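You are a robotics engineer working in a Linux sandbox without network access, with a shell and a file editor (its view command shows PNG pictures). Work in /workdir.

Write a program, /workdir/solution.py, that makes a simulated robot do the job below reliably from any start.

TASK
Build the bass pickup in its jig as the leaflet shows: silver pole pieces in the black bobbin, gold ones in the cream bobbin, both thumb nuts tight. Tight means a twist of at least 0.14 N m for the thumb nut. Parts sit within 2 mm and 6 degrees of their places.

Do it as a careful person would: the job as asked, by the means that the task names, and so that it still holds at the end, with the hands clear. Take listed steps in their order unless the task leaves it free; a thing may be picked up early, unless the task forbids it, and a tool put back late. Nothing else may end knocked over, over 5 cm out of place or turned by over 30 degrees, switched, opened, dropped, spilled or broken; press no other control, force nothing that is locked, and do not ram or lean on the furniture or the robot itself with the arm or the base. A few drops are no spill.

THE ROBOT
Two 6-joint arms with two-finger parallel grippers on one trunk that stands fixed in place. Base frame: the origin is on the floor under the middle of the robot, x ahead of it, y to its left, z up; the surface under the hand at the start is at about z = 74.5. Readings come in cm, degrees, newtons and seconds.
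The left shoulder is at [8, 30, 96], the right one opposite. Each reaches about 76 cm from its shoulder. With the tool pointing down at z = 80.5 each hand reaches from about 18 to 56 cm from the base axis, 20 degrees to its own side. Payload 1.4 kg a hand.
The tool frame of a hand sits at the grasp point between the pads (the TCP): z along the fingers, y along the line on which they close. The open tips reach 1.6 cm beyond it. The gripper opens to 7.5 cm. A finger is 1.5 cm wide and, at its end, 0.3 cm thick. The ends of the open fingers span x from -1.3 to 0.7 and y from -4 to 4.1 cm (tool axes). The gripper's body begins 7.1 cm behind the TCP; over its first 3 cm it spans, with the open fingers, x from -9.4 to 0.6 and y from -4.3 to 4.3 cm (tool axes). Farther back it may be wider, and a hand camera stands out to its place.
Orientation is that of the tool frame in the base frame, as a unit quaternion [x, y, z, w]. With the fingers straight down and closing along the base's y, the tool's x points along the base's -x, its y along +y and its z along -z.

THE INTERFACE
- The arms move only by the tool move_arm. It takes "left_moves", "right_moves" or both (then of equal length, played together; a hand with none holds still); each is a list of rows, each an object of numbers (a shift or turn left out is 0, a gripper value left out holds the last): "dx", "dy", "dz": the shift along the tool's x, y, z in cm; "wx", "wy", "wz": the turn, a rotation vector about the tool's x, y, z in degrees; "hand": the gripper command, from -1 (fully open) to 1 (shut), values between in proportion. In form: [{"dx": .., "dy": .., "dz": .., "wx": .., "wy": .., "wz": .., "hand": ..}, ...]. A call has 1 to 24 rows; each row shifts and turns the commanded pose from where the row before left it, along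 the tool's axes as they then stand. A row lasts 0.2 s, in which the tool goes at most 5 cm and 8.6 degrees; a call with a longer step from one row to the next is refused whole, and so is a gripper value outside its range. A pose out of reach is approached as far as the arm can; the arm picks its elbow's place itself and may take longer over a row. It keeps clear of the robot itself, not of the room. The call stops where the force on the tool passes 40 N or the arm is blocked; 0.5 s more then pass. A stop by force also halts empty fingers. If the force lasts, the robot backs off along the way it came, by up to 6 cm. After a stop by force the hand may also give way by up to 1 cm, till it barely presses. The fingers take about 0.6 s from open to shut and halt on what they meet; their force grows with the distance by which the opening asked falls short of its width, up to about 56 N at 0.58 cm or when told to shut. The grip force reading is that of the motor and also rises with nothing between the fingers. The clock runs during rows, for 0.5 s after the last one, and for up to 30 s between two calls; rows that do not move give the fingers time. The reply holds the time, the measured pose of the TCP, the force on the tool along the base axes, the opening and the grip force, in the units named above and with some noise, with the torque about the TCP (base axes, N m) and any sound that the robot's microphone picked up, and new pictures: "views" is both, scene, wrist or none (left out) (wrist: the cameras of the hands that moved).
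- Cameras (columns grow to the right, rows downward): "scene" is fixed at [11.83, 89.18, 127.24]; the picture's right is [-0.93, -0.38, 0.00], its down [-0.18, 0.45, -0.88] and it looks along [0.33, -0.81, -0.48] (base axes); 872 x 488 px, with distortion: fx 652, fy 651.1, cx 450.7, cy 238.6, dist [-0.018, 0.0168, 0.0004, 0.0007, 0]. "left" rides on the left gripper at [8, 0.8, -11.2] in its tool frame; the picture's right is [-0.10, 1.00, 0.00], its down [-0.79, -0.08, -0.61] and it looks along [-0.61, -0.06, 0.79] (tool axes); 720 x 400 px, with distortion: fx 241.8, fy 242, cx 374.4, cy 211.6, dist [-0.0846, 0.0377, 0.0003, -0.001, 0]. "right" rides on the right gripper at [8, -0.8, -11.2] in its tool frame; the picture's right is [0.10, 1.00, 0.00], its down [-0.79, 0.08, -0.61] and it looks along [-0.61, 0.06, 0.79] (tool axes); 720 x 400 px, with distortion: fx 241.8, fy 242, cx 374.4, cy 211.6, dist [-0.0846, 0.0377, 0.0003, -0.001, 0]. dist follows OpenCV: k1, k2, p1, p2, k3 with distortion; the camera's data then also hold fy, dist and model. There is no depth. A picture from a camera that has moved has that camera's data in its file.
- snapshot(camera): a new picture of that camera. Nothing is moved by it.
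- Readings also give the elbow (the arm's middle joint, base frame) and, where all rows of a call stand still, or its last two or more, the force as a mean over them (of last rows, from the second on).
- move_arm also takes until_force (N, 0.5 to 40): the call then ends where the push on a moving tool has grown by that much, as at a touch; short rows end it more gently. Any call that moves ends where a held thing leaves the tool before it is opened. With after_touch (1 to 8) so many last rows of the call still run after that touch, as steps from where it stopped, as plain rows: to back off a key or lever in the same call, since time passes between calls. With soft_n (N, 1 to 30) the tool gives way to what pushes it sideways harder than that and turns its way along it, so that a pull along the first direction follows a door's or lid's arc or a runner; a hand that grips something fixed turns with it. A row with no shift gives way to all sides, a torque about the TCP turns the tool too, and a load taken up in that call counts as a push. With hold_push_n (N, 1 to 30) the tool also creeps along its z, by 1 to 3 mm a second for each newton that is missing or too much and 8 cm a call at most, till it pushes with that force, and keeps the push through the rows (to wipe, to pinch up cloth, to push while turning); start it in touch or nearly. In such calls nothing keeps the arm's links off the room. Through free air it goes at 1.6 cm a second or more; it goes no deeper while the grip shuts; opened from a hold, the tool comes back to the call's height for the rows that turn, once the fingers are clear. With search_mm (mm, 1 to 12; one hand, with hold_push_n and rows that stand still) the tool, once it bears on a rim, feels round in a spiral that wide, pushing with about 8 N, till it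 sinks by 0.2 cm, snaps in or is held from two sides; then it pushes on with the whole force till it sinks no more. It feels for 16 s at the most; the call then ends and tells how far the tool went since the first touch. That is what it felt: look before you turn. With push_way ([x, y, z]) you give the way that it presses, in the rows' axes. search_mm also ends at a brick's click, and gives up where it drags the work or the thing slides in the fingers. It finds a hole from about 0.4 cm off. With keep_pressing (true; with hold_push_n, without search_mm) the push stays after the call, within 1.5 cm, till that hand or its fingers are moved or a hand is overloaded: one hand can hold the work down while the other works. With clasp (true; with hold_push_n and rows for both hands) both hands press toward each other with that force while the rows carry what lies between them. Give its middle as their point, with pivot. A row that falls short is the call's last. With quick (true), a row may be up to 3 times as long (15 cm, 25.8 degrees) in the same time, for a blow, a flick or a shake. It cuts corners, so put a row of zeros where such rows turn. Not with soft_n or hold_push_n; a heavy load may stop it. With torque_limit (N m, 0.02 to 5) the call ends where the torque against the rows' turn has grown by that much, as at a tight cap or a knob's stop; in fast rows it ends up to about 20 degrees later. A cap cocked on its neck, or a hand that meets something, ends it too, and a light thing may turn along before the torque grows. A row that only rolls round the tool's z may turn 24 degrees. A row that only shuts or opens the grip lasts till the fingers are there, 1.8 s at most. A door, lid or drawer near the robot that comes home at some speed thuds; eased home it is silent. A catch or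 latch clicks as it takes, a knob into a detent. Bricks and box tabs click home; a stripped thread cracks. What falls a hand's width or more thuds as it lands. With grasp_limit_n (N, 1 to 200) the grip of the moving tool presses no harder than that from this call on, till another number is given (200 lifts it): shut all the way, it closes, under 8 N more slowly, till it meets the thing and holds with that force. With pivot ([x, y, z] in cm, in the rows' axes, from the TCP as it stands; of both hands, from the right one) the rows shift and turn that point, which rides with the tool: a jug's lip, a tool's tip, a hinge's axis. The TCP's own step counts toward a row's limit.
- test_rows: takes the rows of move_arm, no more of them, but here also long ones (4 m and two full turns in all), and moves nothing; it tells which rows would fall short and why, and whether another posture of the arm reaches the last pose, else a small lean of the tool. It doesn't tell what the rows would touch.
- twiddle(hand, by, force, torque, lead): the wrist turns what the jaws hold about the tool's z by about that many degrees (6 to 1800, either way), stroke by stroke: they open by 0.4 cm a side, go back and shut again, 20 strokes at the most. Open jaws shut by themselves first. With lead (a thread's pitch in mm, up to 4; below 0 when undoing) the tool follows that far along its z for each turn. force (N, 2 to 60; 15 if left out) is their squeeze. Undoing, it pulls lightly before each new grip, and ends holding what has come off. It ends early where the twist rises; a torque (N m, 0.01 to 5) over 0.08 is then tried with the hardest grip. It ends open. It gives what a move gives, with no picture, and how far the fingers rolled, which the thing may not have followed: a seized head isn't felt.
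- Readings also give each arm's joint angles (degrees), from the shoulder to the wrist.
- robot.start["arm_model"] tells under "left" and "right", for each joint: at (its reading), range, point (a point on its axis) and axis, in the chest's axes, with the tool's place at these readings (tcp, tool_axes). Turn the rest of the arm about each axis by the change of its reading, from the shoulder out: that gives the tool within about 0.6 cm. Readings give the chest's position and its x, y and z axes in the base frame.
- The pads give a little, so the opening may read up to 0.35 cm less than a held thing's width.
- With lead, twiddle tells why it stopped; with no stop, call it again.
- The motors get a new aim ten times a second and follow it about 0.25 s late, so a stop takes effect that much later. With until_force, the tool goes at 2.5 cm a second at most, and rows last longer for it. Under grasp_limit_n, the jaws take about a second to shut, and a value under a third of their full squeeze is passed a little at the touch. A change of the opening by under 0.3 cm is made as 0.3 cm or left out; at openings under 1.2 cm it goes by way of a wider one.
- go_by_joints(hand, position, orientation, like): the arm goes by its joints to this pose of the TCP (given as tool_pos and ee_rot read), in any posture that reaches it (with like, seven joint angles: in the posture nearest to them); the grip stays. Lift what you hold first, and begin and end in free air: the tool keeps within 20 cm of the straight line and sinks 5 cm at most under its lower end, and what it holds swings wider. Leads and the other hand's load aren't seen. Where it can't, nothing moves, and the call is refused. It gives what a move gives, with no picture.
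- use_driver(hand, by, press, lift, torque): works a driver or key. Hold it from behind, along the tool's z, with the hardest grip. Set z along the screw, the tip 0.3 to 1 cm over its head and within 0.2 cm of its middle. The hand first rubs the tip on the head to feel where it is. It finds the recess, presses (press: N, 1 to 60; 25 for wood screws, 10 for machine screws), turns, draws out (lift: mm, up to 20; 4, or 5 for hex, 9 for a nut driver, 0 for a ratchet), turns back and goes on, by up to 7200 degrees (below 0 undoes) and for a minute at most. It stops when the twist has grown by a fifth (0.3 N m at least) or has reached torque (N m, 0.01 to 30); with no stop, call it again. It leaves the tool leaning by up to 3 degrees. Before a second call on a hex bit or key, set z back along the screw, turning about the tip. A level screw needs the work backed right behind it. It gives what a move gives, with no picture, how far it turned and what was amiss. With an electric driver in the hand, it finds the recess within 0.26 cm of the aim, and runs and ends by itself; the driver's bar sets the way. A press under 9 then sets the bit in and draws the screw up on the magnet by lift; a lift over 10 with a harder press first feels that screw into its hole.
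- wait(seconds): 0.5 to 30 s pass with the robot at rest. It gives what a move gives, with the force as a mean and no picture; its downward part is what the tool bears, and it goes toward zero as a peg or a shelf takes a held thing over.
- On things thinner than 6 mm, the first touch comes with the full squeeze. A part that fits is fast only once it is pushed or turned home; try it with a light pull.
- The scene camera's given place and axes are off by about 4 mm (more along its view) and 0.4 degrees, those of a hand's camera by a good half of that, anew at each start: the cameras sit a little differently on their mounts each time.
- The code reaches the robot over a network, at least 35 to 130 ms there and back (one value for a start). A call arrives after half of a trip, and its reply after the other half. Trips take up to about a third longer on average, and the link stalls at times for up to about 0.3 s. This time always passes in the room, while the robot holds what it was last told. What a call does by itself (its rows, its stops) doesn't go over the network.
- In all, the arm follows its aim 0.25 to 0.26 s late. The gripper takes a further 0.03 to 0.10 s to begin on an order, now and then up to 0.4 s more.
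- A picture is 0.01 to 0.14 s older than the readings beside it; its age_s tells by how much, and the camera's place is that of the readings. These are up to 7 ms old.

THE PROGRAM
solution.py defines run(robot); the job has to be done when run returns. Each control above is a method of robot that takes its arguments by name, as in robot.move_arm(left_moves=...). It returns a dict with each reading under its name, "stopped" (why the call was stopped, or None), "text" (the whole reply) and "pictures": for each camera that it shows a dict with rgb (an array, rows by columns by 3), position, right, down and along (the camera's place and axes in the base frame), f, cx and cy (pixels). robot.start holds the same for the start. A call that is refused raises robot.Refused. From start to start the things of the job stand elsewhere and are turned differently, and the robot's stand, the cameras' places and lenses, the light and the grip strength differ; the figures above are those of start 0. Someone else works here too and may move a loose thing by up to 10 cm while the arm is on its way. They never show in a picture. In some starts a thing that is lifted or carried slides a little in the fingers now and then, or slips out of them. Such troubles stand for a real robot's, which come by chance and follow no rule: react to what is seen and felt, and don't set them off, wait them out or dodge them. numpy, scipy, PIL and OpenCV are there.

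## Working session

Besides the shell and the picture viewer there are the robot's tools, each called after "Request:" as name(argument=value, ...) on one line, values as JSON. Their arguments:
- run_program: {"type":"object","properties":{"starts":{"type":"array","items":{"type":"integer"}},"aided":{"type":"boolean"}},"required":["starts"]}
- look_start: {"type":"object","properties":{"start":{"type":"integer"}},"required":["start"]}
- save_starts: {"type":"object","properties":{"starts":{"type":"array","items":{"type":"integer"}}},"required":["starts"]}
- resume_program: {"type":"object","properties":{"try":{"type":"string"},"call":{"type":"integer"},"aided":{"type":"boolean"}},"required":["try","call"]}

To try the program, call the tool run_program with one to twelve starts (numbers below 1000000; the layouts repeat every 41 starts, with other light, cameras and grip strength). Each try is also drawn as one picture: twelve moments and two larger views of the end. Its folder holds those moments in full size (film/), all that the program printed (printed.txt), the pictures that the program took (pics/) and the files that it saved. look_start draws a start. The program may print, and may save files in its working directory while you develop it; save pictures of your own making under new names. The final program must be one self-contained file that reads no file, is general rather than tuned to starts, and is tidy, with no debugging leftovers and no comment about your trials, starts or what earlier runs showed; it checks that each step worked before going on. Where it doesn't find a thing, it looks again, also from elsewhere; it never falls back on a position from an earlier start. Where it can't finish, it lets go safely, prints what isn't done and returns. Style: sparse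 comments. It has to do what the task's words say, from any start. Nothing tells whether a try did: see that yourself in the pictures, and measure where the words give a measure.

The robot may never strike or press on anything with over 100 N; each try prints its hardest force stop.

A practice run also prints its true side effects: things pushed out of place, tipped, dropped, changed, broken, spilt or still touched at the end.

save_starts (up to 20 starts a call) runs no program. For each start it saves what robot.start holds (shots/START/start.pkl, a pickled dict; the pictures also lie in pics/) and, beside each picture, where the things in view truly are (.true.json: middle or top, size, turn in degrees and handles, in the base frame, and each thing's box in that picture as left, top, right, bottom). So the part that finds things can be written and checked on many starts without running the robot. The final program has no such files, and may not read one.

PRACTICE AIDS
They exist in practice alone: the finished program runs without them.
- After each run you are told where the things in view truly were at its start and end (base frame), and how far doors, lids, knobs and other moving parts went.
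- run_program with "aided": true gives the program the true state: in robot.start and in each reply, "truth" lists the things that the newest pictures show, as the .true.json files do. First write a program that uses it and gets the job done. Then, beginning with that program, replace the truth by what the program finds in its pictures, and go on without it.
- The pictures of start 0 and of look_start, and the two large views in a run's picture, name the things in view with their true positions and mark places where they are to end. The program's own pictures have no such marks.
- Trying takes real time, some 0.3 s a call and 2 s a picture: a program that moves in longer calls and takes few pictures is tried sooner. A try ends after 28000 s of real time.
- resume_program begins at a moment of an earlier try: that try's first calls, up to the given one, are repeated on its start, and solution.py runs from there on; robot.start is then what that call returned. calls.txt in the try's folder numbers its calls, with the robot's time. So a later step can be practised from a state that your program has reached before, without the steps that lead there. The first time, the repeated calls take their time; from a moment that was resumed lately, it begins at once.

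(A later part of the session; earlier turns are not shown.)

```bash
cd /workdir/src; cat kin.py cam.py edges.py board.py
```

```text
import math

import cv2
import numpy as np
from scipy.spatial.transform import Rotation

note = print  # dev
SIDE = {"left": 1.0, "right": -1.0}
UPPER, FORE, FORE_BEND = 26.4, math.hypot(24.5, 6.0), math.degrees(math.atan2(6.0, 24.5))
DOWN = np.diag([-1.0, 1.0, -1.0])
JOINT_LOW, JOINT_HIGH = np.array([-100, -80, 0, -86, -80, -115]), np.array([100, 114, 168, 86, 80, 115])
LONGEST = 50.9


def rot(v):
    return cv2.Rodrigues(np.radians(np.asarray(v, float)))[0]


def rotvec(R):
    return np.degrees(Rotation.from_matrix(R).as_rotvec())


def frame(R=None, p=(0, 0, 0)):
    T = np.eye(4)
    if R is not None:
        T[:3, :3] = R
    T[:3, 3] = p
    return T


def inv(T):
    return frame(T[:3, :3].T, -T[:3, :3].T @ T[:3, 3])


def tool(yaw=0.0, lean=0.0, side=0.0):
    """Tool axes: fingers down, leaned forward about y, sideways about x, then turned about the vertical."""
    return rot([0, 0, yaw]) @ rot([side, 0, 0]) @ rot([0, -lean, 0]) @ DOWN


def joints(hand, T):
    """Joint angles (yaw, shoulder, elbow, pitch, wag, roll) and the stretch of the arm."""
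    R, p = T[..., :3, :3], T[..., :3, 3]
    z = R[..., 2]
    w = p - 4.4 * R[..., 0] - 16.63 * z - [6.0, 30.0 * SIDE[hand], 96.0]
    a = np.arctan2(w[..., 1], w[..., 0])
    out = np.stack([np.cos(a), np.sin(a), 0 * a], -1)
    lat = np.stack([-np.sin(a), np.cos(a), 0 * a], -1)
    pitch = np.arctan2((z * out).sum(-1), -z[..., 2])
    wag = np.arcsin(np.clip((z * lat).sum(-1), -1, 1))
    r = np.hypot(w[..., 0], w[..., 1]) - 2.0 - 7.4 * np.sin(pitch)
    h = w[..., 2] + 7.4 * np.cos(pitch)
    d = np.hypot(r, h)
    dc = np.clip(d, 2.0, LONGEST + 0.2)
    bend = np.degrees(np.arccos((dc ** 2 - UPPER ** 2 - FORE ** 2) / (2 * UPPER * FORE)))
    shoulder = np.degrees(np.arctan2(r, h) - np.arccos((dc ** 2 + UPPER ** 2 - FORE ** 2) / (2 * UPPER * dc)))
    elbow = bend + FORE_BEND
    wrist = 180.0 - shoulder - elbow - np.degrees(pitch)
    fwd = out * np.cos(pitch)[..., None] + np.sin(pitch)[..., None] * [0, 0, 1.0]
    roll = np.arctan2(-(R[..., 1] * fwd).sum(-1), -(R[..., 0] * fwd).sum(-1))
    return np.stack([np.degrees(a), shoulder, elbow, wrist, np.degrees(wag), np.degrees(roll)], -1), d


def forward(hand, q, links=False):
    """The tool's pose at joint angles q."""
    a, shoulder, elbow, wrist, wag, roll = q
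    T = frame(rot([0, 0, a]), (6.0, 30.0 * SIDE[hand], 96.0))
    chain = [T]
    for p, w in (((2, 0, 0), (0, shoulder, 0)), ((0, 0, 26.4), (0, elbow - 90, 0)), ((24.5, 0, 6), (0, wrist - 90, 0)),
                 ((0, 0, -7.4), (wag, 0, 0)), ((0, 0, 0), (0, 0, roll))):
        T = T @ frame(rot(w), p)
        chain.append(T)
    T = T @ frame(DOWN, (-4.4, 0, -16.63))
    return (T, chain) if links else T
import cv2
from kin import *


class View:
    """A picture with its lens; T is the camera's pose in the frame that the caller works in."""

    def __init__(self, pic):
        self.rgb = pic["rgb"]
        self.img = cv2.GaussianBlur(self.rgb.astype(np.float32), (0, 0), 0.6)
        self.h, self.w = self.rgb.shape[:2]
        self.f = np.array([pic["f"], pic.get("fy", pic["f"])])
        self.c = np.array([pic["cx"], pic["cy"]])
        self.dist = np.array(pic.get("dist", np.zeros(5)), float)
        R = np.array([pic["right"], pic["down"], pic["along"]], float).T
        self.given = frame(Rotation.from_matrix(R).as_matrix(), pic["position"])
        self.T = self.given.copy()

    def pixels(self, Q):
        z = np.maximum(Q[..., 2], 0.3)
        x, y = np.clip(Q[..., 0] / z, -2.2, 2.2), np.clip(Q[..., 1] / z, -2.2, 2.2)
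        k1, k2, p1, p2, k3 = self.dist
        r2 = x * x + y * y
        g = 1 + r2 * (k1 + r2 * (k2 + r2 * k3))
        u = x * g + 2 * p1 * x * y + p2 * (r2 + 2 * x * x)
        v = y * g + p1 * (r2 + 2 * y * y) + 2 * p2 * x * y
        return np.where((Q[..., 2] > 0.3)[..., None], np.stack([u, v], -1) * self.f + self.c, -1e4)

    def project(self, P, T=None):
        T = self.T if T is None else T
        return self.pixels((np.asarray(P, float) - T[:3, 3]) @ T[:3, :3])

    def rays(self, uv):
        K = np.array([[self.f[0], 0, self.c[0]], [0, self.f[1], self.c[1]], [0, 0, 1]])
        stop = (cv2.TERM_CRITERIA_COUNT, 30, 0)
        n = cv2.undistortPointsIter(np.asarray(uv, float).reshape(-1, 1, 2), K, self.dist, None, None, stop)[:, 0]
        d = np.c_[n, np.ones(len(n))] @ self.T[:3, :3].T
        return d / np.linalg.norm(d, axis=1, keepdims=True)

    def on_plane(self, uv, z):
        d = self.rays(uv)
        return self.T[:3, 3] + d * ((z - self.T[2, 3]) / d[:, 2])[:, None]

    def sample(self, img, uv):
        uv = np.asarray(uv, np.float32)
        m = uv.reshape(-1, uv.shape[-2], 2) if uv.ndim > 2 else uv[None]
        out = cv2.remap(img, m[..., 0], m[..., 1], cv2.INTER_LINEAR, borderMode=cv2.BORDER_REPLICATE)
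        return out.reshape(uv.shape[:-1] + img.shape[2:])
from cam import *


def unit(v):
    v = np.asarray(v, float)
    return v / np.maximum(np.linalg.norm(v, axis=-1, keepdims=True), 1e-9)


def move(T, P):
    return np.asarray(P, float) @ T[:3, :3].T + T[:3, 3]


def placed(T, P):
    """The points P at each of the poses T."""
    return P @ np.swapaxes(T[..., :3, :3], -1, -2) + T[..., None, :3, 3]


def segment(a, b, out, step=0.4, margin=0.15):
    """Edge samples as rows of (point, tangent, outward direction)."""
    a, b = np.asarray(a, float), np.asarray(b, float)
    length = np.linalg.norm(b - a)
    n = max(2, int(length / step))
    m = min(margin / length, 0.3)
    P = a + np.linspace(m, 1 - m, n)[:, None] * (b - a)
    return np.stack([P, np.tile((b - a) / length, (n, 1)), np.tile(out, (n, 1))], 1)


def rectangle(x0, x1, y0, y1, z, sign=1.0, step=0.4):
    return np.concatenate([segment((x0, y0, z), (x0, y1, z), (-sign, 0, 0), step), segment((x1, y0, z), (x1, y1, z), (sign, 0, 0), step),
                           segment((x0, y0, z), (x1, y0, z), (0, -sign, 0), step), segment((x0, y1, z), (x1, y1, z), (0, sign, 0), step)])


def circle(centre, r, n=20, sign=1.0):
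    a = np.linspace(0, 2 * np.pi, n, endpoint=False)
    d = np.stack([np.cos(a), np.sin(a), 0 * a], 1)
    return np.stack([centre + r * d, d[:, [1, 0, 2]] * [-1, 1, 0], sign * d], 1)


def box_outline(eye, lo, hi, r=0.0, step=0.4):
    """The silhouette of a box whose edges are rounded by r."""
    ends = np.array([np.add(lo, r), np.subtract(hi, r)])
    out = []
    for k in range(3):
        i, j = (k + 1) % 3, (k + 2) % 3
        for si in (0, 1):
            for sj in (0, 1):
                if ((eye[i] - ends[si, i]) * (2 * si - 1) > 0) == ((eye[j] - ends[sj, j]) * (2 * sj - 1) > 0):
                    continue
                a, b, o = ends[0].copy(), ends[1].copy(), np.zeros(3)
                a[i] = b[i] = ends[si, i]
                a[j] = b[j] = ends[sj, j]
                o[i], o[j] = 2 * si - 1, 2 * sj - 1
                n = unit(np.cross(b - a, a - eye))
                n *= np.sign(n @ o)
                out.append(segment(a + r * n, b + r * n, n, step))
    return np.concatenate(out)


def hits_box(eye, P, lo, hi, upto=1.0):
    d = P - eye
    d = np.where(np.abs(d) < 1e-9, 1e-9, d)
    a, b = (np.asarray(lo) - eye) / d, (np.asarray(hi) - eye) / d
    near, far = np.minimum(a, b).max(-1), np.maximum(a, b).min(-1)
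    return (near < far) & (far > 0) & (near < upto)


def greenness(c):
    return (c[..., 1] - c[..., 0]) / (c[..., 1] + c[..., 0] + 12.0)


def is_felt(c):
    return (greenness(c) > 0.07) & (c[..., 1] > 0.88 * c[..., 2])


def is_wood(c):
    return (greenness(c) < 0.02) & (c[..., 0] > 1.2 * c[..., 2]) & (c[..., 0] > 45)


def felt_border(inner, outer):
    return is_felt(outer) & is_wood(inner)


def in_picture(view, E):
    uv = view.project(E[:, 0])
    t = view.project(E[:, 0] + 0.05 * E[:, 1]) - uv
    n = unit(t[:, ::-1] * [1, -1])
    n *= np.sign(((view.project(E[:, 0] + 0.05 * E[:, 2]) - uv) * n).sum(1))[:, None]
    ok = (uv > 4).all(1) & (uv < [view.w - 5, view.h - 5]).all(1) & (np.linalg.norm(t, axis=1) > 0.03)
    return uv, n, ok


def seek(view, uv, n, reach, gate=None, least=8.0):
    """Offsets along n to the strongest nearby edges, and their contrast."""
    s = np.arange(-reach - 2.5, reach + 2.51, 0.5)
    at = uv[:, None] + s[None, :, None] * n[:, None]
    side = 0.8 * n[:, None, ::-1] * [1, -1]
    prof = (view.sample(view.img, at) + view.sample(view.img, at + side) + view.sample(view.img, at - side)) / 3
    g = np.linalg.norm(prof[:, 6:-2] - prof[:, 2:-6], axis=2)
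    mid = g[:, 1:-1]
    score = mid * (mid >= g[:, :-2]) * (mid > g[:, 2:]) * (mid > least)
    if gate is not None:
        score = score * gate(prof[:, :-10], prof[:, 10:])
    k = np.argmax(np.sqrt(score) / (1 + (s[5:-5] / (0.7 * reach)) ** 2), 1)
    i = np.arange(len(k))
    a, b, c = g[i, k], g[i, k + 1], g[i, k + 2]
    return s[5:-5][k] + 0.25 * np.clip((a - c) / np.minimum(a - 2 * b + c, -1e-6), -1, 1), score[i, k]


def hole_border(inner, outer):
    return is_wood(outer) & (inner[..., 0] < 0.7 * outer[..., 0])
from edges import *

# The work frame lies on the felt in the middle of the board, with x toward the leaflet.
FELT_HEIGHT, TABLE, PLATE = 75.4, -0.9, 2.3
BOARD = ((-13.5, -31.0, TABLE), (13.5, 31.0, 0.0))
RACKS = [((-7.5, 11.5, 0.0), (-4.5, 28.5, 0.8)), ((-7.5, -29.1, 0.0), (-4.5, -11.5, 0.8))]
JIG, JIG_RIM = ((-4.41, -8.52, 0.0), (4.41, 8.52, 2.05)), ((-4.02, -8.03, 1.6), (4.02, 8.03, PLATE))
FELT, LABEL = ((-13.09, -30.6, -0.2), (13.09, 30.6, 0.0)), rectangle(-13.02, -11.19, -7.5, 7.5, 0.0)
RACK_HOLES = np.concatenate([circle((-6.0, s * (14 + 4.2 * k), 0.8), 0.516, 10) for s in (1, -1) for k in range(4)])


def board_edges(view, reach):
    """Points of the board's model, and the places and normals of their edges in the picture."""
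    eye = view.T[:3, 3]
    E = np.concatenate([box_outline(eye, *FELT, 0.0, 0.6) * [[1], [1], [-1]], LABEL, box_outline(eye, *RACKS[0]), box_outline(eye, *RACKS[1]),
                        box_outline(eye, *JIG, 0.28, 0.25), box_outline(eye, *JIG_RIM, 0.0, 0.25)])
    beyond = E[:, 0] + 0.15 * E[:, 2]
    E = E[~np.any([hits_box(eye, beyond, lo, hi, 5) for lo, hi in RACKS + [JIG, JIG_RIM]], 0)]
    found = []
    for edges, gate in [(E, felt_border)] + [(RACK_HOLES, hole_border)] * (reach < 5):
        uv, n, ok = in_picture(view, edges)
        if ok.any():
            off, contrast = seek(view, uv[ok], n[ok], reach, gate)
            found.append(np.c_[edges[ok, 0], uv[ok] + off[:, None] * n[ok], n[ok]][contrast > 0])
    found = np.concatenate(found) if found else np.zeros((0, 7))
    return found[:, :3], found[:, 3:5], found[:, 5:]


def shifted(T, x):
    return frame(rot(x[:3]) @ T[:3, :3], T[:3, 3] + x[3:6])


def fit_camera(view, spread, reach, measure=board_edges):
    """Moves the view onto the measured edges. Gives the change (turn, shift, zoom), its covariance and the edges that agree."""
    start, zoom, prior = view.T, view.f, np.linalg.inv(spread)
    x, H, agree = np.zeros(7), prior, 0

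    def place(x):
        view.T, view.f = shifted(start, x), zoom * (1 + x[6] / 100)

    reaches = [r for r in (45, 32, 22, 15, 10, 7, 4.5) if r < 1.4 * reach] + [3, 2]
    for r in reaches:
        P, q, n = measure(view, r)
        if len(P) < 8:
            continue

        def misses(x):
            place(x)
            return ((view.project(P) - q) * n).sum(1)

        for scale in (0.5, 0.3, 0.2, 0.2):
            e = misses(x)
            J = np.stack([misses(x + d) - e for d in 0.01 * np.eye(7)], 1) / 0.01
            w = 1 / (1 + (e / (scale * r)) ** 2) / max(1.0, r / 2)
            H = J.T @ (J * w[:, None]) + prior
            x = x - np.linalg.solve(H, J.T @ (w * e) + prior @ x)
        agree = int((np.abs(misses(x)) < 0.6).sum())
    return x, np.linalg.inv(H), agree


def find_board(view):
    """The work frame in the base frame, from the green felt in a picture; None if it is not there."""
    gx, gy = np.meshgrid(np.arange(-5.0, 115.0, 0.5), np.arange(-95.0, 95.0, 0.5))
    uv = view.project(np.stack([gx, gy, 0 * gx + FELT_HEIGHT], -1), view.given)
    c = view.sample(view.img, uv)
    seen = (uv > 0).all(-1) & (uv < [view.w, view.h]).all(-1)
    felt, wood = np.float32(is_felt(c) & seen), np.float32(is_wood(c) & seen)
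    kx, ky = np.meshgrid(np.arange(-37.0, 37.1, 0.5), np.arange(-37.0, 37.1, 0.5))
    best = (0.0,)

    def share(mask, region):
        return cv2.filter2D(mask, -1, np.float32(region / region.sum()), borderType=cv2.BORDER_CONSTANT)

    for yaw in range(-90, 90, 3):
        a = math.radians(yaw)
        d = np.maximum(np.abs(kx * math.cos(a) + ky * math.sin(a)) - 13.1, np.abs(ky * math.cos(a) - kx * math.sin(a)) - 30.6)
        score = share(felt, d < 0) * share(wood, (d > 0) & (d < 3)) ** 2 * (np.hypot(gx, gy) < 85)
        k = np.argmax(score)
        best = max(best, (score.flat[k], yaw, gx.flat[k], gy.flat[k]))
    if best[0] < 0.08:
        return None
    fits, zoom = [], view.f
    for yaw in (best[1], best[1] + 180):
        view.T, view.f = inv(frame(rot([0, 0, yaw]), (*best[2:], FELT_HEIGHT))) @ view.given, zoom
        agree = fit_camera(view, np.diag([1, 1, 3, 3, 3, 1, 0.3]) ** 2, 30)[2]
        fits.append((agree, view.T, view.f))
    agree, view.T, view.f = max(fits, key=lambda fit: fit[0])
    B = view.given @ inv(view.T)
    return frame(rot([0, 0, rotvec(B[:3, :3])[2]]), (*B[:2, 3], FELT_HEIGHT)) if agree > 120 else None
```

```bash
cd /workdir/src; cat arm.py shapes.py room.py
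```

```text
from board import *

# A finger's outline as its camera sees it (tool axes, y from the pad outward).
FINGER = np.array([(0.825, 1.664, -4.2), (0.74, 0.629, -1.481), (0.717, 0.16, 1.219), (0.602, -0.055, 1.29), (-0.379, -0.072, 1.24),
                   (-1.572, -0.094, -0.206), (-3.648, 0.045, -2.523)])
JOINT_AXES = (2, 1, 1, 1, 0, 2)
SMALLEST_STEP = np.array([0.03, 0.04, 0.06, 0.08, 0.1, 0.3])
JITTER = np.array([0.05, 0.1, 0.08, 0.12, 0.12, 0.15])
FULL_OPENING = 7.5


def finger_edges(width):
    out = []
    for s in (1, -1):
        Y = (FINGER + [0, width / 2, 0]) * [1, s, 1]
        ways = [(0, s, 0)] * 2 + [(0.6, 0, 0.8)] + [(0, -s, 0)] * 3
        out += [segment(a, b, way, 0.25) for a, b, way in zip(Y, Y[1:], ways)]
    return np.concatenate(out)


def finger_border(inner, outer):
    top = inner.max(-1)
    return (np.ptp(inner, axis=-1) < 0.3 * top + 8) & (top < 110) & (outer.sum(-1) > 1.25 * inner.sum(-1))


def gravity_torques(hand, q):
    T, chain = forward(hand, q, True)
    p = [link[:3, 3] for link in chain]
    masses = [((p[1] + p[2]) / 2, 1.3, 1), ((p[2] + p[3]) / 2, 1.0, 2), (p[4], 0.7, 3), (move(T, [-4.4, 0, -11]), 0.9, 5)]
    return np.array([sum(np.cross(c - p[j], [0, 0, -0.0981 * m]) @ chain[j][:3, JOINT_AXES[j]] for c, m, last in masses if j <= last)
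                     for j in range(6)])


def twist(T, origin):
    """The turn and shift, in outer axes, that take origin to T."""
    return np.r_[rotvec(T[:3, :3] @ origin[:3, :3].T), T[:3, 3] - origin[:3, 3]]


class Arm:
    """One arm. A Kalman filter learns from the pictures where the hand truly is for given readings.

    Its state: base (6), joint zeros (6), joint sag (6), joint play (6), camera mount (6), passing joint errors (6), zoom.
    """

    def __init__(self, robot, hand, board):
        self.robot, self.hand, self.board = robot, hand, board
        self.q, self.slack = None, np.zeros(6)
        self.passing = np.array([0.12, 0.12, 0.15, 0.2, 0.25, 0.25])
        self.x = np.r_[np.zeros(12), 0, 0.1, 0.1, 0.7, 0.7, 0, np.zeros(19)]
        self.P = np.diag(np.r_[0.2, 0.2, 0.5, 0.8, 0.8, 0.4, [2.5] * 6, 0, 0.1, 0.15, 0.5, 0.8, 0, 0.1, 0.03, 0.03, 0.05, 0.15, 0.15,
                               [0.4] * 3, [0.4] * 3, self.passing, 0.7] ** 2)
        self.take(robot.start)
        self.command, self.lag, self.sag = None, np.array([0.27, 0.95, 0.52, 0.5, 0.53, 0.4]), np.array([0, -0.15, -0.13, 0, 0, 0])
        self.given_mount = inv(self.read) @ View(robot.start["pictures"][hand]).given
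        self.mount, self.mount_spread = self.given_mount.copy(), np.diag([0.15, 0.15, 0.15, 0.45, 0.25, 0.5, 0.001]) ** 2

    def take(self, reply):
        self.reply, self.width = reply, reply[self.hand + "_grip_width"]
        s, a = SIDE[self.hand], reply[self.hand + "_joint angles"]
        q = np.array([-s * a[0], a[1], a[3], a[4], s * (a[5] - 90), s * a[6]])
        T, chain = forward(self.hand, q, True)
        J = np.radians([np.cross(link[:3, k], T[:3, 3] - link[:3, 3]) for link, k in zip(chain, JOINT_AXES)]).T
        q = q + J.T @ np.linalg.solve(J @ J.T + 0.04 * np.eye(3), reply[self.hand + "_tool_pos"] - T[:3, 3])
        self.read = forward(self.hand, q)
        if self.q is not None:
            self.slack = np.clip(self.slack + (q - self.q) / 0.25, -1, 1)
            keep = np.ones(37)
            keep[30:36] = np.exp(-np.linalg.norm(q - self.q) / 40 - np.abs(q - self.q).clip(0, 1) / 8)
            self.x, self.P = self.x * keep, self.P * np.outer(keep, keep)
            self.P[30:36, 30:36] += np.diag(self.passing ** 2 * (1 - keep[30:36] ** 2))
        self.q = q

    def camera_at(self, q, x=None, torques=None):
        x = self.x if x is None else x
        torques = gravity_torques(self.hand, q) if torques is None else torques
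        T = forward(self.hand, q + x[6:12] + x[12:18] * torques + x[18:24] * self.slack + x[30:36])
        return frame(rot(x[:3]), x[3:6]) @ inv(self.board) @ T @ self.given_mount @ frame(rot(x[24:27]), x[27:30])

    def tool_at(self, q):
        return self.camera_at(q) @ inv(self.mount)

    @property
    def pose(self):
        return self.tool_at(self.q)

    def reading_for(self, T):
        """The read pose at which the tool is truly at T."""
        read = self.board @ T
        for _ in range(4):
            read = read @ inv(self.tool_at(joints(self.hand, read)[0])) @ T
        return read

    def strain(self, T):
        """How awkward the arm's posture is with the tool at these poses; inf where it cannot get."""
        x = self.x
        hand = self.mount @ inv(self.given_mount @ frame(rot(x[24:27]), x[27:30]))
        q, stretch = joints(self.hand, self.board @ inv(frame(rot(x[:3]), x[3:6])) @ T @ hand)
        q = q - x[6:12] - x[12:18] * gravity_torques(self.hand, [0, 45, 70, 45, 0, 0])
        spare = np.minimum(q - JOINT_LOW, JOINT_HIGH - q)[..., [0, 1, 3, 4, 5]].min(-1)
        cost = np.maximum(stretch - 45.5, 0) ** 2 / 6 + np.maximum(1 - spare / 12, 0) ** 2 * 2 + np.maximum(q[..., 2] - 140, 0) / 15
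        return np.where((stretch < LONGEST) & (spare > 0) & (q[..., 2] < JOINT_HIGH[2]), cost, np.inf)

    def look(self, picture=None):
        """Takes a picture and learns the hand's place from the board in it."""
        view = View(picture or self.robot.snapshot(camera=self.hand)["pictures"][self.hand])
        torques = gravity_torques(self.hand, self.q)
        view.T, view.f = self.camera_at(self.q), view.f * (1 + self.x[36] / 100)
        H = np.zeros((7, 37))
        H[:6] = np.stack([twist(self.camera_at(self.q, self.x + d, torques), view.T) for d in 0.01 * np.eye(37)], 1) / 0.01
        H[6, 36] = 1
        S = H @ self.P @ H.T + np.diag([0.03, 0.03, 0.03, 0.01, 0.01, 0.01, 0.01]) ** 2
        doubt = math.sqrt(np.trace(S[:3, :3])) * 4.2 + math.sqrt(np.trace(S[3:6, 3:6])) * 10
        change, spread, view.agree = fit_camera(view, S, max(2 * doubt, 10))
        view.spread, view.change = spread, change
        K = self.P @ H.T @ np.linalg.inv(S)
        self.x, self.P = self.x + K @ change, self.P - K @ (S - spread) @ K.T
        left = twist(view.T, self.camera_at(self.q))
        self.x = self.x + K @ np.r_[left, 0]
        if self.width > FULL_OPENING - 0.1:
            self.find_fingers(view)
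        view.tool = view.T @ inv(self.mount)
        view.hands = [(view.tool, self.width)]
        return view

    def find_fingers(self, view):
        def measure(view, reach):
            E = finger_edges(self.width)
            uv, n, ok = in_picture(view, E)
            off, contrast = seek(view, uv, n, reach, finger_border)
            ok &= contrast > 0
            return E[ok, 0], (uv + off[:, None] * n)[ok], n[ok]

        seen, zoom, view.T = view.T, view.f, self.mount
        _, spread, agree = fit_camera(view, self.mount_spread, 60 * math.sqrt(self.mount_spread[5, 5]), measure)
        if agree > 45:
            self.mount, self.mount_spread = view.T, spread + np.diag([0.01] * 6 + [0]) ** 2
        view.T, view.f = seen, zoom

    def play(self, commands, openings={}, **options):
        """Sends commanded poses (base frame) as rows, with openings by their numbers. Gives the reason if the call was stopped.

        The robot keeps two decimals of a row, so the command is followed in those too.
        """
        rows, last = [], self.command
        for number, T in enumerate(commands):
            start, d = last, twist(T, last)
            n = max(1, math.ceil(max(np.linalg.norm(d[:3]) / 8.3, np.linalg.norm(d[3:]) / 4.8)))
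            for k in range(n):
                step = inv(last) @ shifted(start, d * (k + 1) / n)
                row = np.r_[step[:3, 3], rotvec(step[:3, :3])].round(2)
                rows.append(dict(zip(("dx", "dy", "dz", "wx", "wy", "wz"), row.tolist())))
                last = last @ frame(rot(row[3:]), row[:3])
            if number in openings:
                rows[-1]["hand"] = float(np.clip(1 - 2 * openings[number] / FULL_OPENING, -1, 1))
        for k in range(0, len(rows), 24):
            self.take(self.robot.move_arm(**{self.hand + "_moves": rows[k:k + 24]}, **options))
            if self.reply["stopped"]:
                stopped = self.reply["stopped"]
                self.sync()
                return stopped
        self.command = last
        if max(joints(self.hand, T)[1] for T in commands) > LONGEST - 0.2:
            self.sync()
        return None

    def sync(self):
        """Makes the commanded pose known again."""
        self.command = self.read
        self.take(self.robot.go_by_joints(hand=self.hand, position=self.read[:3, 3].tolist(),
                                          orientation=Rotation.from_matrix(self.read[:3, :3]).as_quat().tolist()))

    def drag(self, q):
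        """How far each joint trails its command; the shoulder's friction grows with its load."""
        return self.lag * [1, 0.3 + 0.078 * abs(gravity_torques(self.hand, q)[1]), 1, 1, 1, 1]

    def follow(self, path, free=True, **options):
        """Leads the joints through the readings in path, each commanded ahead by what its friction holds it back."""
        lead = np.clip((joints(self.hand, self.command)[0] - self.q - self.sag) / self.drag(self.q), -1, 1)
        lead = np.where(np.abs(path[-1] - self.q) < SMALLEST_STEP, 0, lead)
        commands, last, start = [], self.q, self.q
        for q in path:
            lead, last = np.clip(lead + (q - last) / SMALLEST_STEP * 2 * (np.abs(np.array(path) - start).max(0) > SMALLEST_STEP), -1, 1), q
            commands.append(forward(self.hand, q + lead * self.drag(q) + self.sag))
        stopped = self.play(commands, **options)
        if free and not stopped and np.abs(last - self.q).max() > 4:
            self.sync()
            return "the arm fell short"
        if free and not stopped and last[2] > 50:
            short = np.clip(last - self.q, -0.5, 0.5) * (np.abs(lead) > 0.99) * (np.abs(self.q - start) > 1.0)
            self.lag, self.sag = np.clip(self.lag + 0.1 * short * lead, 0.1, 2.0), self.sag + 0.08 * short
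        return stopped

    def joints_for(self, T):
        return np.clip(joints(self.hand, self.reading_for(T))[0], JOINT_LOW - 1, JOINT_HIGH + 1)

    def line(self, T, step=1.5, **options):
        start = self.pose
        d = twist(T, start)
        n = max(1, math.ceil(max(np.linalg.norm(d[:3]) / (4 * step), np.linalg.norm(d[3:]) / step)))
        return self.follow([self.joints_for(shifted(start, d * k / n)) for k in range(1, n + 1)], **options)

    def sunk(self, q, point, height):
        """The joints q with the shoulder turned till a point of the tool is at this height."""
        q, step = q.copy(), np.array([0, 0.1, 0, 0, 0, 0])
        for _ in range(2):
            a, b = (move(self.tool_at(p), point)[2] for p in (q, q + step))
            q += step * (height - a) / (b - a)
        return q

    def sink(self, point, height):
        """Moves by the shoulder alone, so that the other joints stay where their friction holds them."""
        goal = self.sunk(self.q, point, height)
        n = 1 + int(abs(move(self.pose, point)[2] - height) / 0.3)
        return self.follow([self.q + (goal - self.q) * (k + 1) / n for k in range(n)], free=False)

    def aim(self, points, goals, tolerance=0.04, tries=10):
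        """Inches a few joints till sinking will bring the points of the tool onto their goals. Gives the miss that is left."""
        points, goals = np.atleast_2d(points), np.atleast_2d(goals)
        middle, height, extra = points.mean(0), goals[:, 2].mean(), np.zeros(6)

        def entry(q):
            return move(self.tool_at(self.sunk(q, middle, height)), points)[:, :2].ravel()

        for k in range(tries + 1):
            for more in (0.0, 0.2, 0.4):
                if not 0.15 < move(self.pose, middle)[2] - height < 1.0:
                    self.sink(middle, height + 0.5 + more)
            miss = goals[:, :2].ravel() - entry(self.q)
            worst = np.linalg.norm(miss.reshape(-1, 2), axis=1).max()
            if worst < tolerance or k == tries:
                return worst
            J = np.stack([entry(self.q + 0.1 * step) - entry(self.q) for step in np.eye(6)], 1) / 0.1
            rise = np.array([move(self.tool_at(self.q + 0.1 * step) - self.pose, middle)[2] for step in np.eye(6)]) / 0.1
            lever, plans = np.linalg.norm(J, axis=0) / math.sqrt(len(points)), []
            for chosen in ([5, 2], [5, 3], [0, 2], [0, 3], [5, 0]) if len(points) == 1 else ([0, 2, 5], [0, 3, 5], [0, 2, 4], [0, 3, 4]):
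                d = np.zeros(6)
                d[chosen] = np.linalg.lstsq(J[:, chosen], miss, rcond=None)[0]
                d *= np.abs(d) * lever > 0.6 * tolerance
                plans.append((np.linalg.norm(miss - J @ d) + (d != 0) @ (JITTER * lever) + 0.2 * abs(rise @ d) + 0.02 * np.abs(d).sum(), d))
            d, before = min(plans, key=lambda plan: plan[0])[1], self.q
            command = self.q + self.sag + d + np.sign(d) * (0.55 + extra) * self.drag(self.q)
            command[1] -= 0.4 * (k % 2)
            self.play([forward(self.hand, command)])
            extra = np.where((self.q - before) * d < 0.3 * d ** 2, extra + 0.2, 0)
            note("    aim %.2f" % worst, d, self.q - before)

    def grip(self, width, force=200):
        return self.play([self.command], {0: width}, grasp_limit_n=force)
from arm import *
from scipy.spatial import ConvexHull


def lattice(*axes):
    return np.stack(np.meshgrid(*axes, indexing="ij"), -1).reshape(-1, len(axes))


class Prism:
    """An upright prism with a rounded rectangle for its section."""

    def __init__(self, hx, hy, r, z0, z1, bevel=0.0, step=0.3):
        self.core, self.r, self.z0, self.z1, self.bevel = np.array([hx - r, hy - r]), r, z0, z1, bevel
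        P, N, n = [], [], max(2, round(r * 1.57 / min(step, 0.45 * r)))
        corners = self.core * [(1, 1), (-1, 1), (-1, -1), (1, -1), (1, 1)]
        for k in range(4):
            for a in np.pi / 2 * (k + (np.arange(n) + 0.5) / n):
                N.append((math.cos(a), math.sin(a)))
                P.append(corners[k])
            m = round(np.linalg.norm(corners[k + 1] - corners[k]) / step)
            for t in (np.arange(m) + 0.5) / max(m, 1):
                N.append((-math.sin(np.pi / 2 * k), math.cos(np.pi / 2 * k)))
                P.append(corners[k] + t * (corners[k + 1] - corners[k]))
        self.normal = np.c_[N, np.zeros(len(N))]
        self.rim = np.c_[P, np.zeros(len(N))] + r * self.normal
        self.points = np.concatenate([self.rim + [0, 0, z0], self.rim + [0, 0, z1]])

    def across(self, P):
        d = np.abs(P[..., :2]) - self.core
        return np.linalg.norm(np.maximum(d, 0), axis=-1) + np.minimum(d.max(-1), 0) - self.r

    def distance(self, P):
        a, b = self.across(P), np.maximum(self.z0 - P[..., 2], P[..., 2] - self.z1)
        return np.hypot(np.maximum(a, 0), np.maximum(b, 0)) + np.minimum(np.maximum(a, b), 0)

    def outline(self, eye, creases=False):
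        """The silhouette, and with creases the rim between the side and the end that faces the eye."""
        facing = ((eye - self.rim) * self.normal).sum(1) > 0
        along = self.normal[:, [1, 0, 2]] * [-1, 1, 0]
        out = []
        for z, s in ((self.z0, -1), (self.z1, 1)):
            rim, slant = self.rim + [0, 0, z], unit(self.normal + [0, 0, s])
            grazing = unit(np.cross(along, eye - rim))
            grazing *= np.sign((grazing * slant).sum(1))[:, None]
            core = rim - self.bevel * (self.normal + [0, 0, s])
            on = facing != ((eye[2] - z) * s > 0)
            out.append(np.stack([core + self.bevel * grazing, along, slant], 1)[on])
            if creases and unit(eye - [0, 0, z])[2] * s > 0.25:
                out.append(np.stack([core + self.bevel * self.normal, along, self.normal], 1)[facing & ~on])
        if self.z1 - self.z0 > 0.5:
            for corner in np.unique(self.core * [(1, 1), (-1, 1), (-1, -1), (1, -1)], axis=0):
                d = eye[:2] - corner
                for s in (1, -1):
                    a = math.atan2(d[1], d[0]) + s * math.acos(self.r / max(np.linalg.norm(d), self.r))
                    n = np.array([math.cos(a), math.sin(a)])
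                    if (n * corner >= 0).all():
                        p = corner + self.r * n
                        out.append(segment((*p, self.z0), (*p, self.z1), (*n, 0), 0.2))
        return np.concatenate(out)

    def skin(self, step):
        """Points of the surface, each with its outward normal times its share of the area."""
        half, height = self.core + self.r, self.z1 - self.z0
        n = np.maximum(np.round(2 * half / step), 3)
        cap = lattice(*((np.arange(k) + 0.5) / k * 2 * h - h for k, h in zip(n, half)))
        cap = cap[self.across(cap) < 0]
        area = (4 * half.prod() - (4 - np.pi) * self.r ** 2) / len(cap)
        rows = [(*p, z, 0, 0, s * area) for p in cap for z, s in ((self.z0, -1), (self.z1, 1))]
        gap = np.linalg.norm(np.roll(self.rim, 1, 0) - np.roll(self.rim, -1, 0), axis=1) / 2
        along, levels = np.cumsum(gap), max(1, round(height / step))
        count = max(8, round(along[-1] / step))
        for level in range(levels):
            for k in np.searchsorted(along, (np.arange(count) + 0.25 + level % 2 / 2) / count * along[-1]):
                rows.append((*self.rim[k, :2], self.z0 + (level + 0.5) / levels * height, *self.normal[k] * along[-1] * height / count / levels))
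        return np.array(rows)

    def hides(self, eye, P):
        d = unit(eye - P)
        dz = np.where(np.abs(d[:, 2]) < 1e-6, 1e-6, d[:, 2])
        t = np.sort(np.clip((np.array([self.z0 + 0.01, self.z1 - 0.01]) - P[:, 2:]) / dz[:, None], 0, 2 * (self.core.max() + self.r) + 1), 1)
        steps = t[:, :1] + (t[:, 1:] - t[:, :1]) * np.linspace(0, 1, 8)
        return (t[:, 1] > t[:, 0]) & (self.across(P[:, None] + steps[..., None] * d[:, None]).min(1) < -0.02)


class Shape:
    def __init__(self, name, solids, holes=(), creases=False, details=None):
        self.name, self.solids, self.details = name, solids, details or solids
        self.holes = [(circle(c, r, 12, -1), np.sign(side)) for c, r, side in holes]
        self.creases = creases
        self.points = np.concatenate([s.points for s in solids])
        self.size = np.ptp(self.points, axis=0)
        self.radius = np.linalg.norm(self.points, axis=1).max()
        skin = np.concatenate([s.skin(0.3 + 0.08 * self.radius) for s in solids])
        self.skin = skin[np.min([s.distance(skin[:, :3] + 0.05 * unit(skin[:, 3:])) for s in solids], 0) > 0]

    def distance(self, P):
        return np.min([s.distance(P) for s in self.solids], 0)

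    def edges(self, eye):
        """The edges that an eye at this place sees."""
        E = [s.outline(eye, self.creases and k == 0) for k, s in enumerate(self.details)]
        E += [h for h, side in self.holes if unit(eye - h[0, 0])[2] * side > 0.25]
        E = np.concatenate(E)
        if len(self.details) > 1:
            E = E[~np.any([s.hides(eye, E[:, 0]) for s in self.details], 0)]
        return E


HOLE_ROW, ROW, STUD = (-2.85, -0.95, 0.95, 2.85), 1.19, 6.05
POLE = Shape("pole", [Prism(0.46, 0.46, 0.46, -1.1, 1.1, 0.14)], creases=True)
NUT = Shape("nut", [Prism(1.06, 1.06, 1.06, 0.51, 1.5, 0.04), Prism(0.48, 0.48, 0.48, -1.24, 0.51), Prism(0.72, 0.72, 0.72, -1.49, -1.24)],
            [((0, 0, -1.49), 0.2, -1)], creases=True)
BOBBIN = Shape("bobbin", [Prism(1.1, 4.41, 0.6, -0.65, 0.65)], [((0, y, 0.64 * s), 0.48, s) for y in HOLE_ROW for s in (1, -1)],
               details=[Prism(1.1, 4.41, 0.6, 0.47, 0.64), Prism(1.1, 4.41, 0.6, -0.64, -0.47), Prism(1.02, 4.33, 0.7, -0.47, 0.47)])
COVER = Shape("cover", [Prism(2.7, 4.88, 0.2, -1.0, 1.08, 0.05), Prism(0.9, 6.9, 0.22, -1.0, -0.74)],
              [((x, y, 1.08), 0.51, 1) for y in HOLE_ROW for x in (ROW, -ROW)] + [((0, y, -0.74), 0.26, 1) for y in (STUD, -STUD)])
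STUD_POST = Shape("stud", [Prism(0.2, 0.2, 0.2, -0.65, 0.65, 0.08)])
RAILS_AT = Shape("rails", [Prism(2.5, 4.6, 0.05, -0.1, 0.38)]), frame(None, (0, 0, PLATE))


def hull_planes(points):
    return np.unique(ConvexHull(points).equations.round(4), axis=0)


FINGER_SOLID = np.array([(x, y, z) for x, t, z in ((0.65, 0.3, 1.6), (-0.6, 0.3, 1.6), (-1.9, 0.4, 0), (0.7, 1.7, -4.2), (0.7, 2.7, -6.5),
                                                    (-3.9, 0.6, -2.3), (-9.4, 1.5, -5.5), (-9.4, 2.7, -7)) for y in (0, t)])
FINGER_PLANES = hull_planes(np.r_[FINGER, FINGER[3:] + [0, 0.25, 0], [(0.8, 2.8, -6.5), (0.8, 0.3, -6.5), (-9, 0.3, -6.5)]])
BODY_PLANES = hull_planes([(x, y, z) for x in (-9.4, 0.8) for y in (-6.6, 6.6) for z in (-6.0, -10.0)])


def behind(planes, eye, P, grow=0.0):
    """Whether the convex solid lies between the eye and each point."""
    a, b = planes[:, :3] @ eye + planes[:, 3] - grow, P @ planes[:, :3].T + planes[:, 3] - grow
    t = a / np.where(np.abs(a - b) < 1e-9, 1e-9, a - b)
    near, far = np.where(a > b, t, 0).max(1), np.where(a < b, t, 1).min(1)
    return (np.maximum(near, 0) < np.minimum(far, 1)) & ~((a > 0) & (b > 0)).any(1)


def behind_hand(tool_pose, width, eye, P, grow=0.08):
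    back = inv(tool_pose)
    eye, P = move(back, eye), move(back, P)
    hidden = behind(BODY_PLANES, eye, P)
    for s in (1, -1):
        hidden |= behind(FINGER_PLANES, eye * [1, s, 1] - [0, width / 2, 0], P * [1, s, 1] - [0, width / 2, 0], grow)
    return hidden


def visible_edges(shape, T, view, others=()):
    eye = view.T[:3, 3]
    E = shape.edges(move(inv(T), eye))
    W = np.stack([move(T, E[:, 0]), E[:, 1] @ T[:3, :3].T, E[:, 2] @ T[:3, :3].T], 1)
    uv, n, ok = in_picture(view, W)
    for tool_pose, width in view.hands:
        ok &= ~behind_hand(tool_pose, width, eye, W[:, 0])
    for lo, hi in RACKS + [BOARD, JIG]:
        ok &= ~hits_box(eye, W[:, 0] + [0, 0, 0.1], lo, hi)
    for other, at in others:
        back = inv(at)
        for solid in other.solids:
            ok &= ~solid.hides(move(back, eye), move(back, W[:, 0]))
    return E[ok, 0], uv[ok], n[ok]


def edge_scores(shape, poses, views, others=()):
    """How well each pose lies on edges in the views; the first pose decides which edges are in sight."""
    total = np.zeros(len(poses))
    for view in views:
        P, _, n = visible_edges(shape, poses[0], view, others)
        if len(P):
            every = slice(None, None, 1 + len(P) // 120)
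            uv, n = view.project(np.float32(placed(poses, P[every]))), 1.3 * n[every]
            step = np.linalg.norm(view.sample(view.img, uv + n) - view.sample(view.img, uv - n), axis=-1)
            total += (step / (step + 15)).mean(1) * len(P)
    return total


def fit_part(shape, T, spread, views, reach, others=()):
    """Moves a part's pose onto its edges in the views. Gives the pose, its covariance and the share of edges found.

    The spread is over turns and shifts along the outer axes; reach is how far off the pose may be, in cm.
    """
    prior, x, share = np.linalg.inv(spread), np.zeros(6), 0.0
    H = prior
    for r in [r for r in (1.0, 0.65, 0.42, 0.28, 0.18) if r < 1.25 * reach] + [0.12, 0.1]:
        found, total = [], 0
        for view in views:
            P, uv, n = visible_edges(shape, shifted(T, x), view, others)
            if len(P):
                pixels = max(1.5, r * view.f[0] / np.linalg.norm(T[:3, 3] - view.T[:3, 3]))
                off, contrast = seek(view, uv, n, pixels, least=5.0)
                on = contrast > 0
                found.append((view, P[on], (uv + off[:, None] * n)[on], n[on], contrast[on] / (contrast[on] + 10), pixels))
                total += len(P)
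        if sum(len(f[1]) for f in found) < 6:
            return shifted(T, x), spread, 0.0

        def misses(x):
            at = shifted(T, x)
            return np.concatenate([((view.project(move(at, P)) - q) * n).sum(1) for view, P, q, n, _, _ in found])

        trust = np.concatenate([f[4] for f in found])
        pixels = np.concatenate([np.full(len(f[1]), f[5]) for f in found])
        for scale in (0.6, 0.35, 0.25):
            e = misses(x)
            J = np.stack([misses(x + d) - e for d in 0.002 * np.eye(6)], 1) / 0.002
            w = trust / (1 + (e / (scale * pixels)) ** 2) / np.maximum(1.0, pixels / 2)
            H = J.T @ (J * w[:, None]) + prior
            x = x - np.linalg.solve(H, J.T @ (w * e) + prior @ x)
        share = (trust * np.exp(-(misses(x) / 0.7) ** 2)).sum() / total
    return shifted(T, x), np.linalg.inv(H), share
from shapes import *


def raised(T, dz):
    return frame(None, (0, 0, dz)) @ T


# Sections of a finger: z, back edge, thickness.
FINGER_SECTIONS = [(1.6, -0.6, 0.3), (1.2, -0.9, 0.34), (0.8, -1.25, 0.4), (0.4, -1.6, 0.46), (0.0, -1.9, 0.52), (-0.6, -2.4, 0.62),
                   (-1.3, -3.05, 0.75), (-2.3, -3.9, 1.1), (-3.3, -5.0, 1.5), (-4.2, -6.2, 1.85), (-5.5, -9.4, 2.4)]
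SECTIONS = np.array(FINGER_SECTIONS).T
FINGER_POINTS = np.array([(x, y, z) for z, back, thick in FINGER_SECTIONS for x in np.linspace(0.65, back, 4)
                          for y in (0.0, 0.3 + (thick - 0.3) * (1 - 0.6 * (0.65 - x) / (0.65 - back)))])
TIP_POINTS = np.array([(x, s * np.interp(-z, -SECTIONS[0], SECTIONS[2]), z) for z in np.arange(1.6, -0.3, -0.15) for s in (1, -1)
                       for x in np.linspace(0.65, np.interp(-z, -SECTIONS[0], SECTIONS[1]), 3)])
BODY_POINTS = np.concatenate([lattice(np.linspace(-9.4, 0.7, 6), np.linspace(-4.3, 4.3, 6), [-7.0, -10.0]),
                              lattice([-14.0, -9.0, -4.4, -1.4], [-3.0, 0.0, 3.0], [-14.0, -17.0, -20.0]),
                              lattice([7.4, 9.0, 10.7], [-2.1, -0.7, 0.7, 2.1], [-10.3, -13.2]), lattice([2.0, 3.5, 5.0, 6.5], [0.0], [-11.0])])


def finger_points(*widths):
    return np.concatenate([(FINGER_POINTS + [0, w / 2, 0]) * [1, s, 1] for w in widths for s in (1, -1)])


BEAM = ((-20.0, -44.5, 70.0), (14.6, 44.5, 86.6))
POSTS = [((-1.0, y - 7, 70.0), (13.0, y + 7, 104.0)) for y in (30, -30)]


def support(x, y):
    """The height of the table, the board and its fittings."""
    z = np.full(np.shape(x), TABLE, np.float32)
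    for lo, hi in [BOARD] + RACKS + [JIG, JIG_RIM]:
        z[(x > lo[0]) & (x < hi[0]) & (y > lo[1]) & (y < hi[1])] = hi[2]
    return z


class Room:
    """Height maps of all that the hands must keep clear of, grown sideways by each of MARGINS."""

    CELL, CORNER, MARGINS = 0.125, np.array([-60.0, -75.0]), (0.14, 0.4, 1.0)

    def __init__(self, board):
        x, y = np.meshgrid(*(np.arange(c, -c, self.CELL) for c in self.CORNER), indexing="ij")
        bx, by = move(board, np.stack([x, y, 0 * x], -1)).transpose(2, 0, 1)[:2]
        leaflet = np.clip(2.0 * (x - 17.6) + TABLE, TABLE, 27.0) * (np.abs(y) < 33)
        shirt = np.clip(1.3 * (12.0 - np.hypot(x - 1.0, y - 52.0)) + TABLE, TABLE, 8.8)
        beam = np.where((bx < BEAM[1][0]) & (np.abs(by) < BEAM[1][1]), BEAM[1][2] - FELT_HEIGHT, TABLE)
        posts = np.where((np.hypot(bx - 6, np.abs(by) - 30) < 6.5) | (np.hypot(bx + 4, by) < 6), 50.0, TABLE)
        piano = np.where((y < -58) & (x > -6), 30.0, TABLE)
        self.fixed = np.float32(np.max([support(x, y), np.where(leaflet > 0, leaflet, TABLE), shirt, beam, posts, piano], 0))
        self.update([])

    def update(self, things):
        z = self.fixed.copy()
        for shape, T in things:
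            for solid in shape.solids:
                P = move(T, solid.points)
                cells = np.int32(np.round((P[:, 1::-1] - self.CORNER[::-1]) / self.CELL))
                lo = np.maximum(cells.min(0), 0)
                patch = z[lo[1]:cells[:, 1].max() + 1, lo[0]:cells[:, 0].max() + 1]
                if patch.size:
                    mask = cv2.fillConvexPoly(np.zeros(patch.shape, np.uint8), cv2.convexHull(cells - lo), 1) > 0
                    patch[mask] = np.maximum(patch[mask], P[:, 2].max())
        sizes = [2 * round(m / self.CELL) + 1 for m in self.MARGINS]
        self.maps = [cv2.dilate(z, cv2.getStructuringElement(cv2.MORPH_ELLIPSE, (n, n))) for n in sizes]

    def gaps(self, T, P, levels):
        """For poses T, the least height of the points P over the maps of these levels."""
        W = P @ np.swapaxes(T[..., :3, :3], -1, -2) + T[..., None, :3, 3]
        cell = np.clip(np.rint((W[..., :2] - self.CORNER) / self.CELL).astype(int), 0, np.array(self.fixed.shape) - 1)
        return [(W[..., 2] - self.maps[k][cell[..., 0], cell[..., 1]]).min(-1) for k in levels]

    def crowding(self, T, width, spare, least=0.04):
        """What it costs that hands at poses T, shut on this width or opened by spare, are near something; inf if they touch."""
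        tight, = self.gaps(T, finger_points(width, width + spare), [0])
        easy, = self.gaps(T, finger_points(width + 2 * spare), [1])
        body, = self.gaps(T, BODY_POINTS, [2])
        return np.where((tight > least) & (body > 0.6 + 2 * least), 1.0 * (easy < 0) + np.maximum(0.2 - tight, 0) * 3 + np.maximum(2 - body, 0), np.inf)

    def clearance(self, T, width, load=None):
        return self.gaps(T, np.concatenate([finger_points(width), BODY_POINTS] + ([] if load is None else [load])), [2])[0]
```

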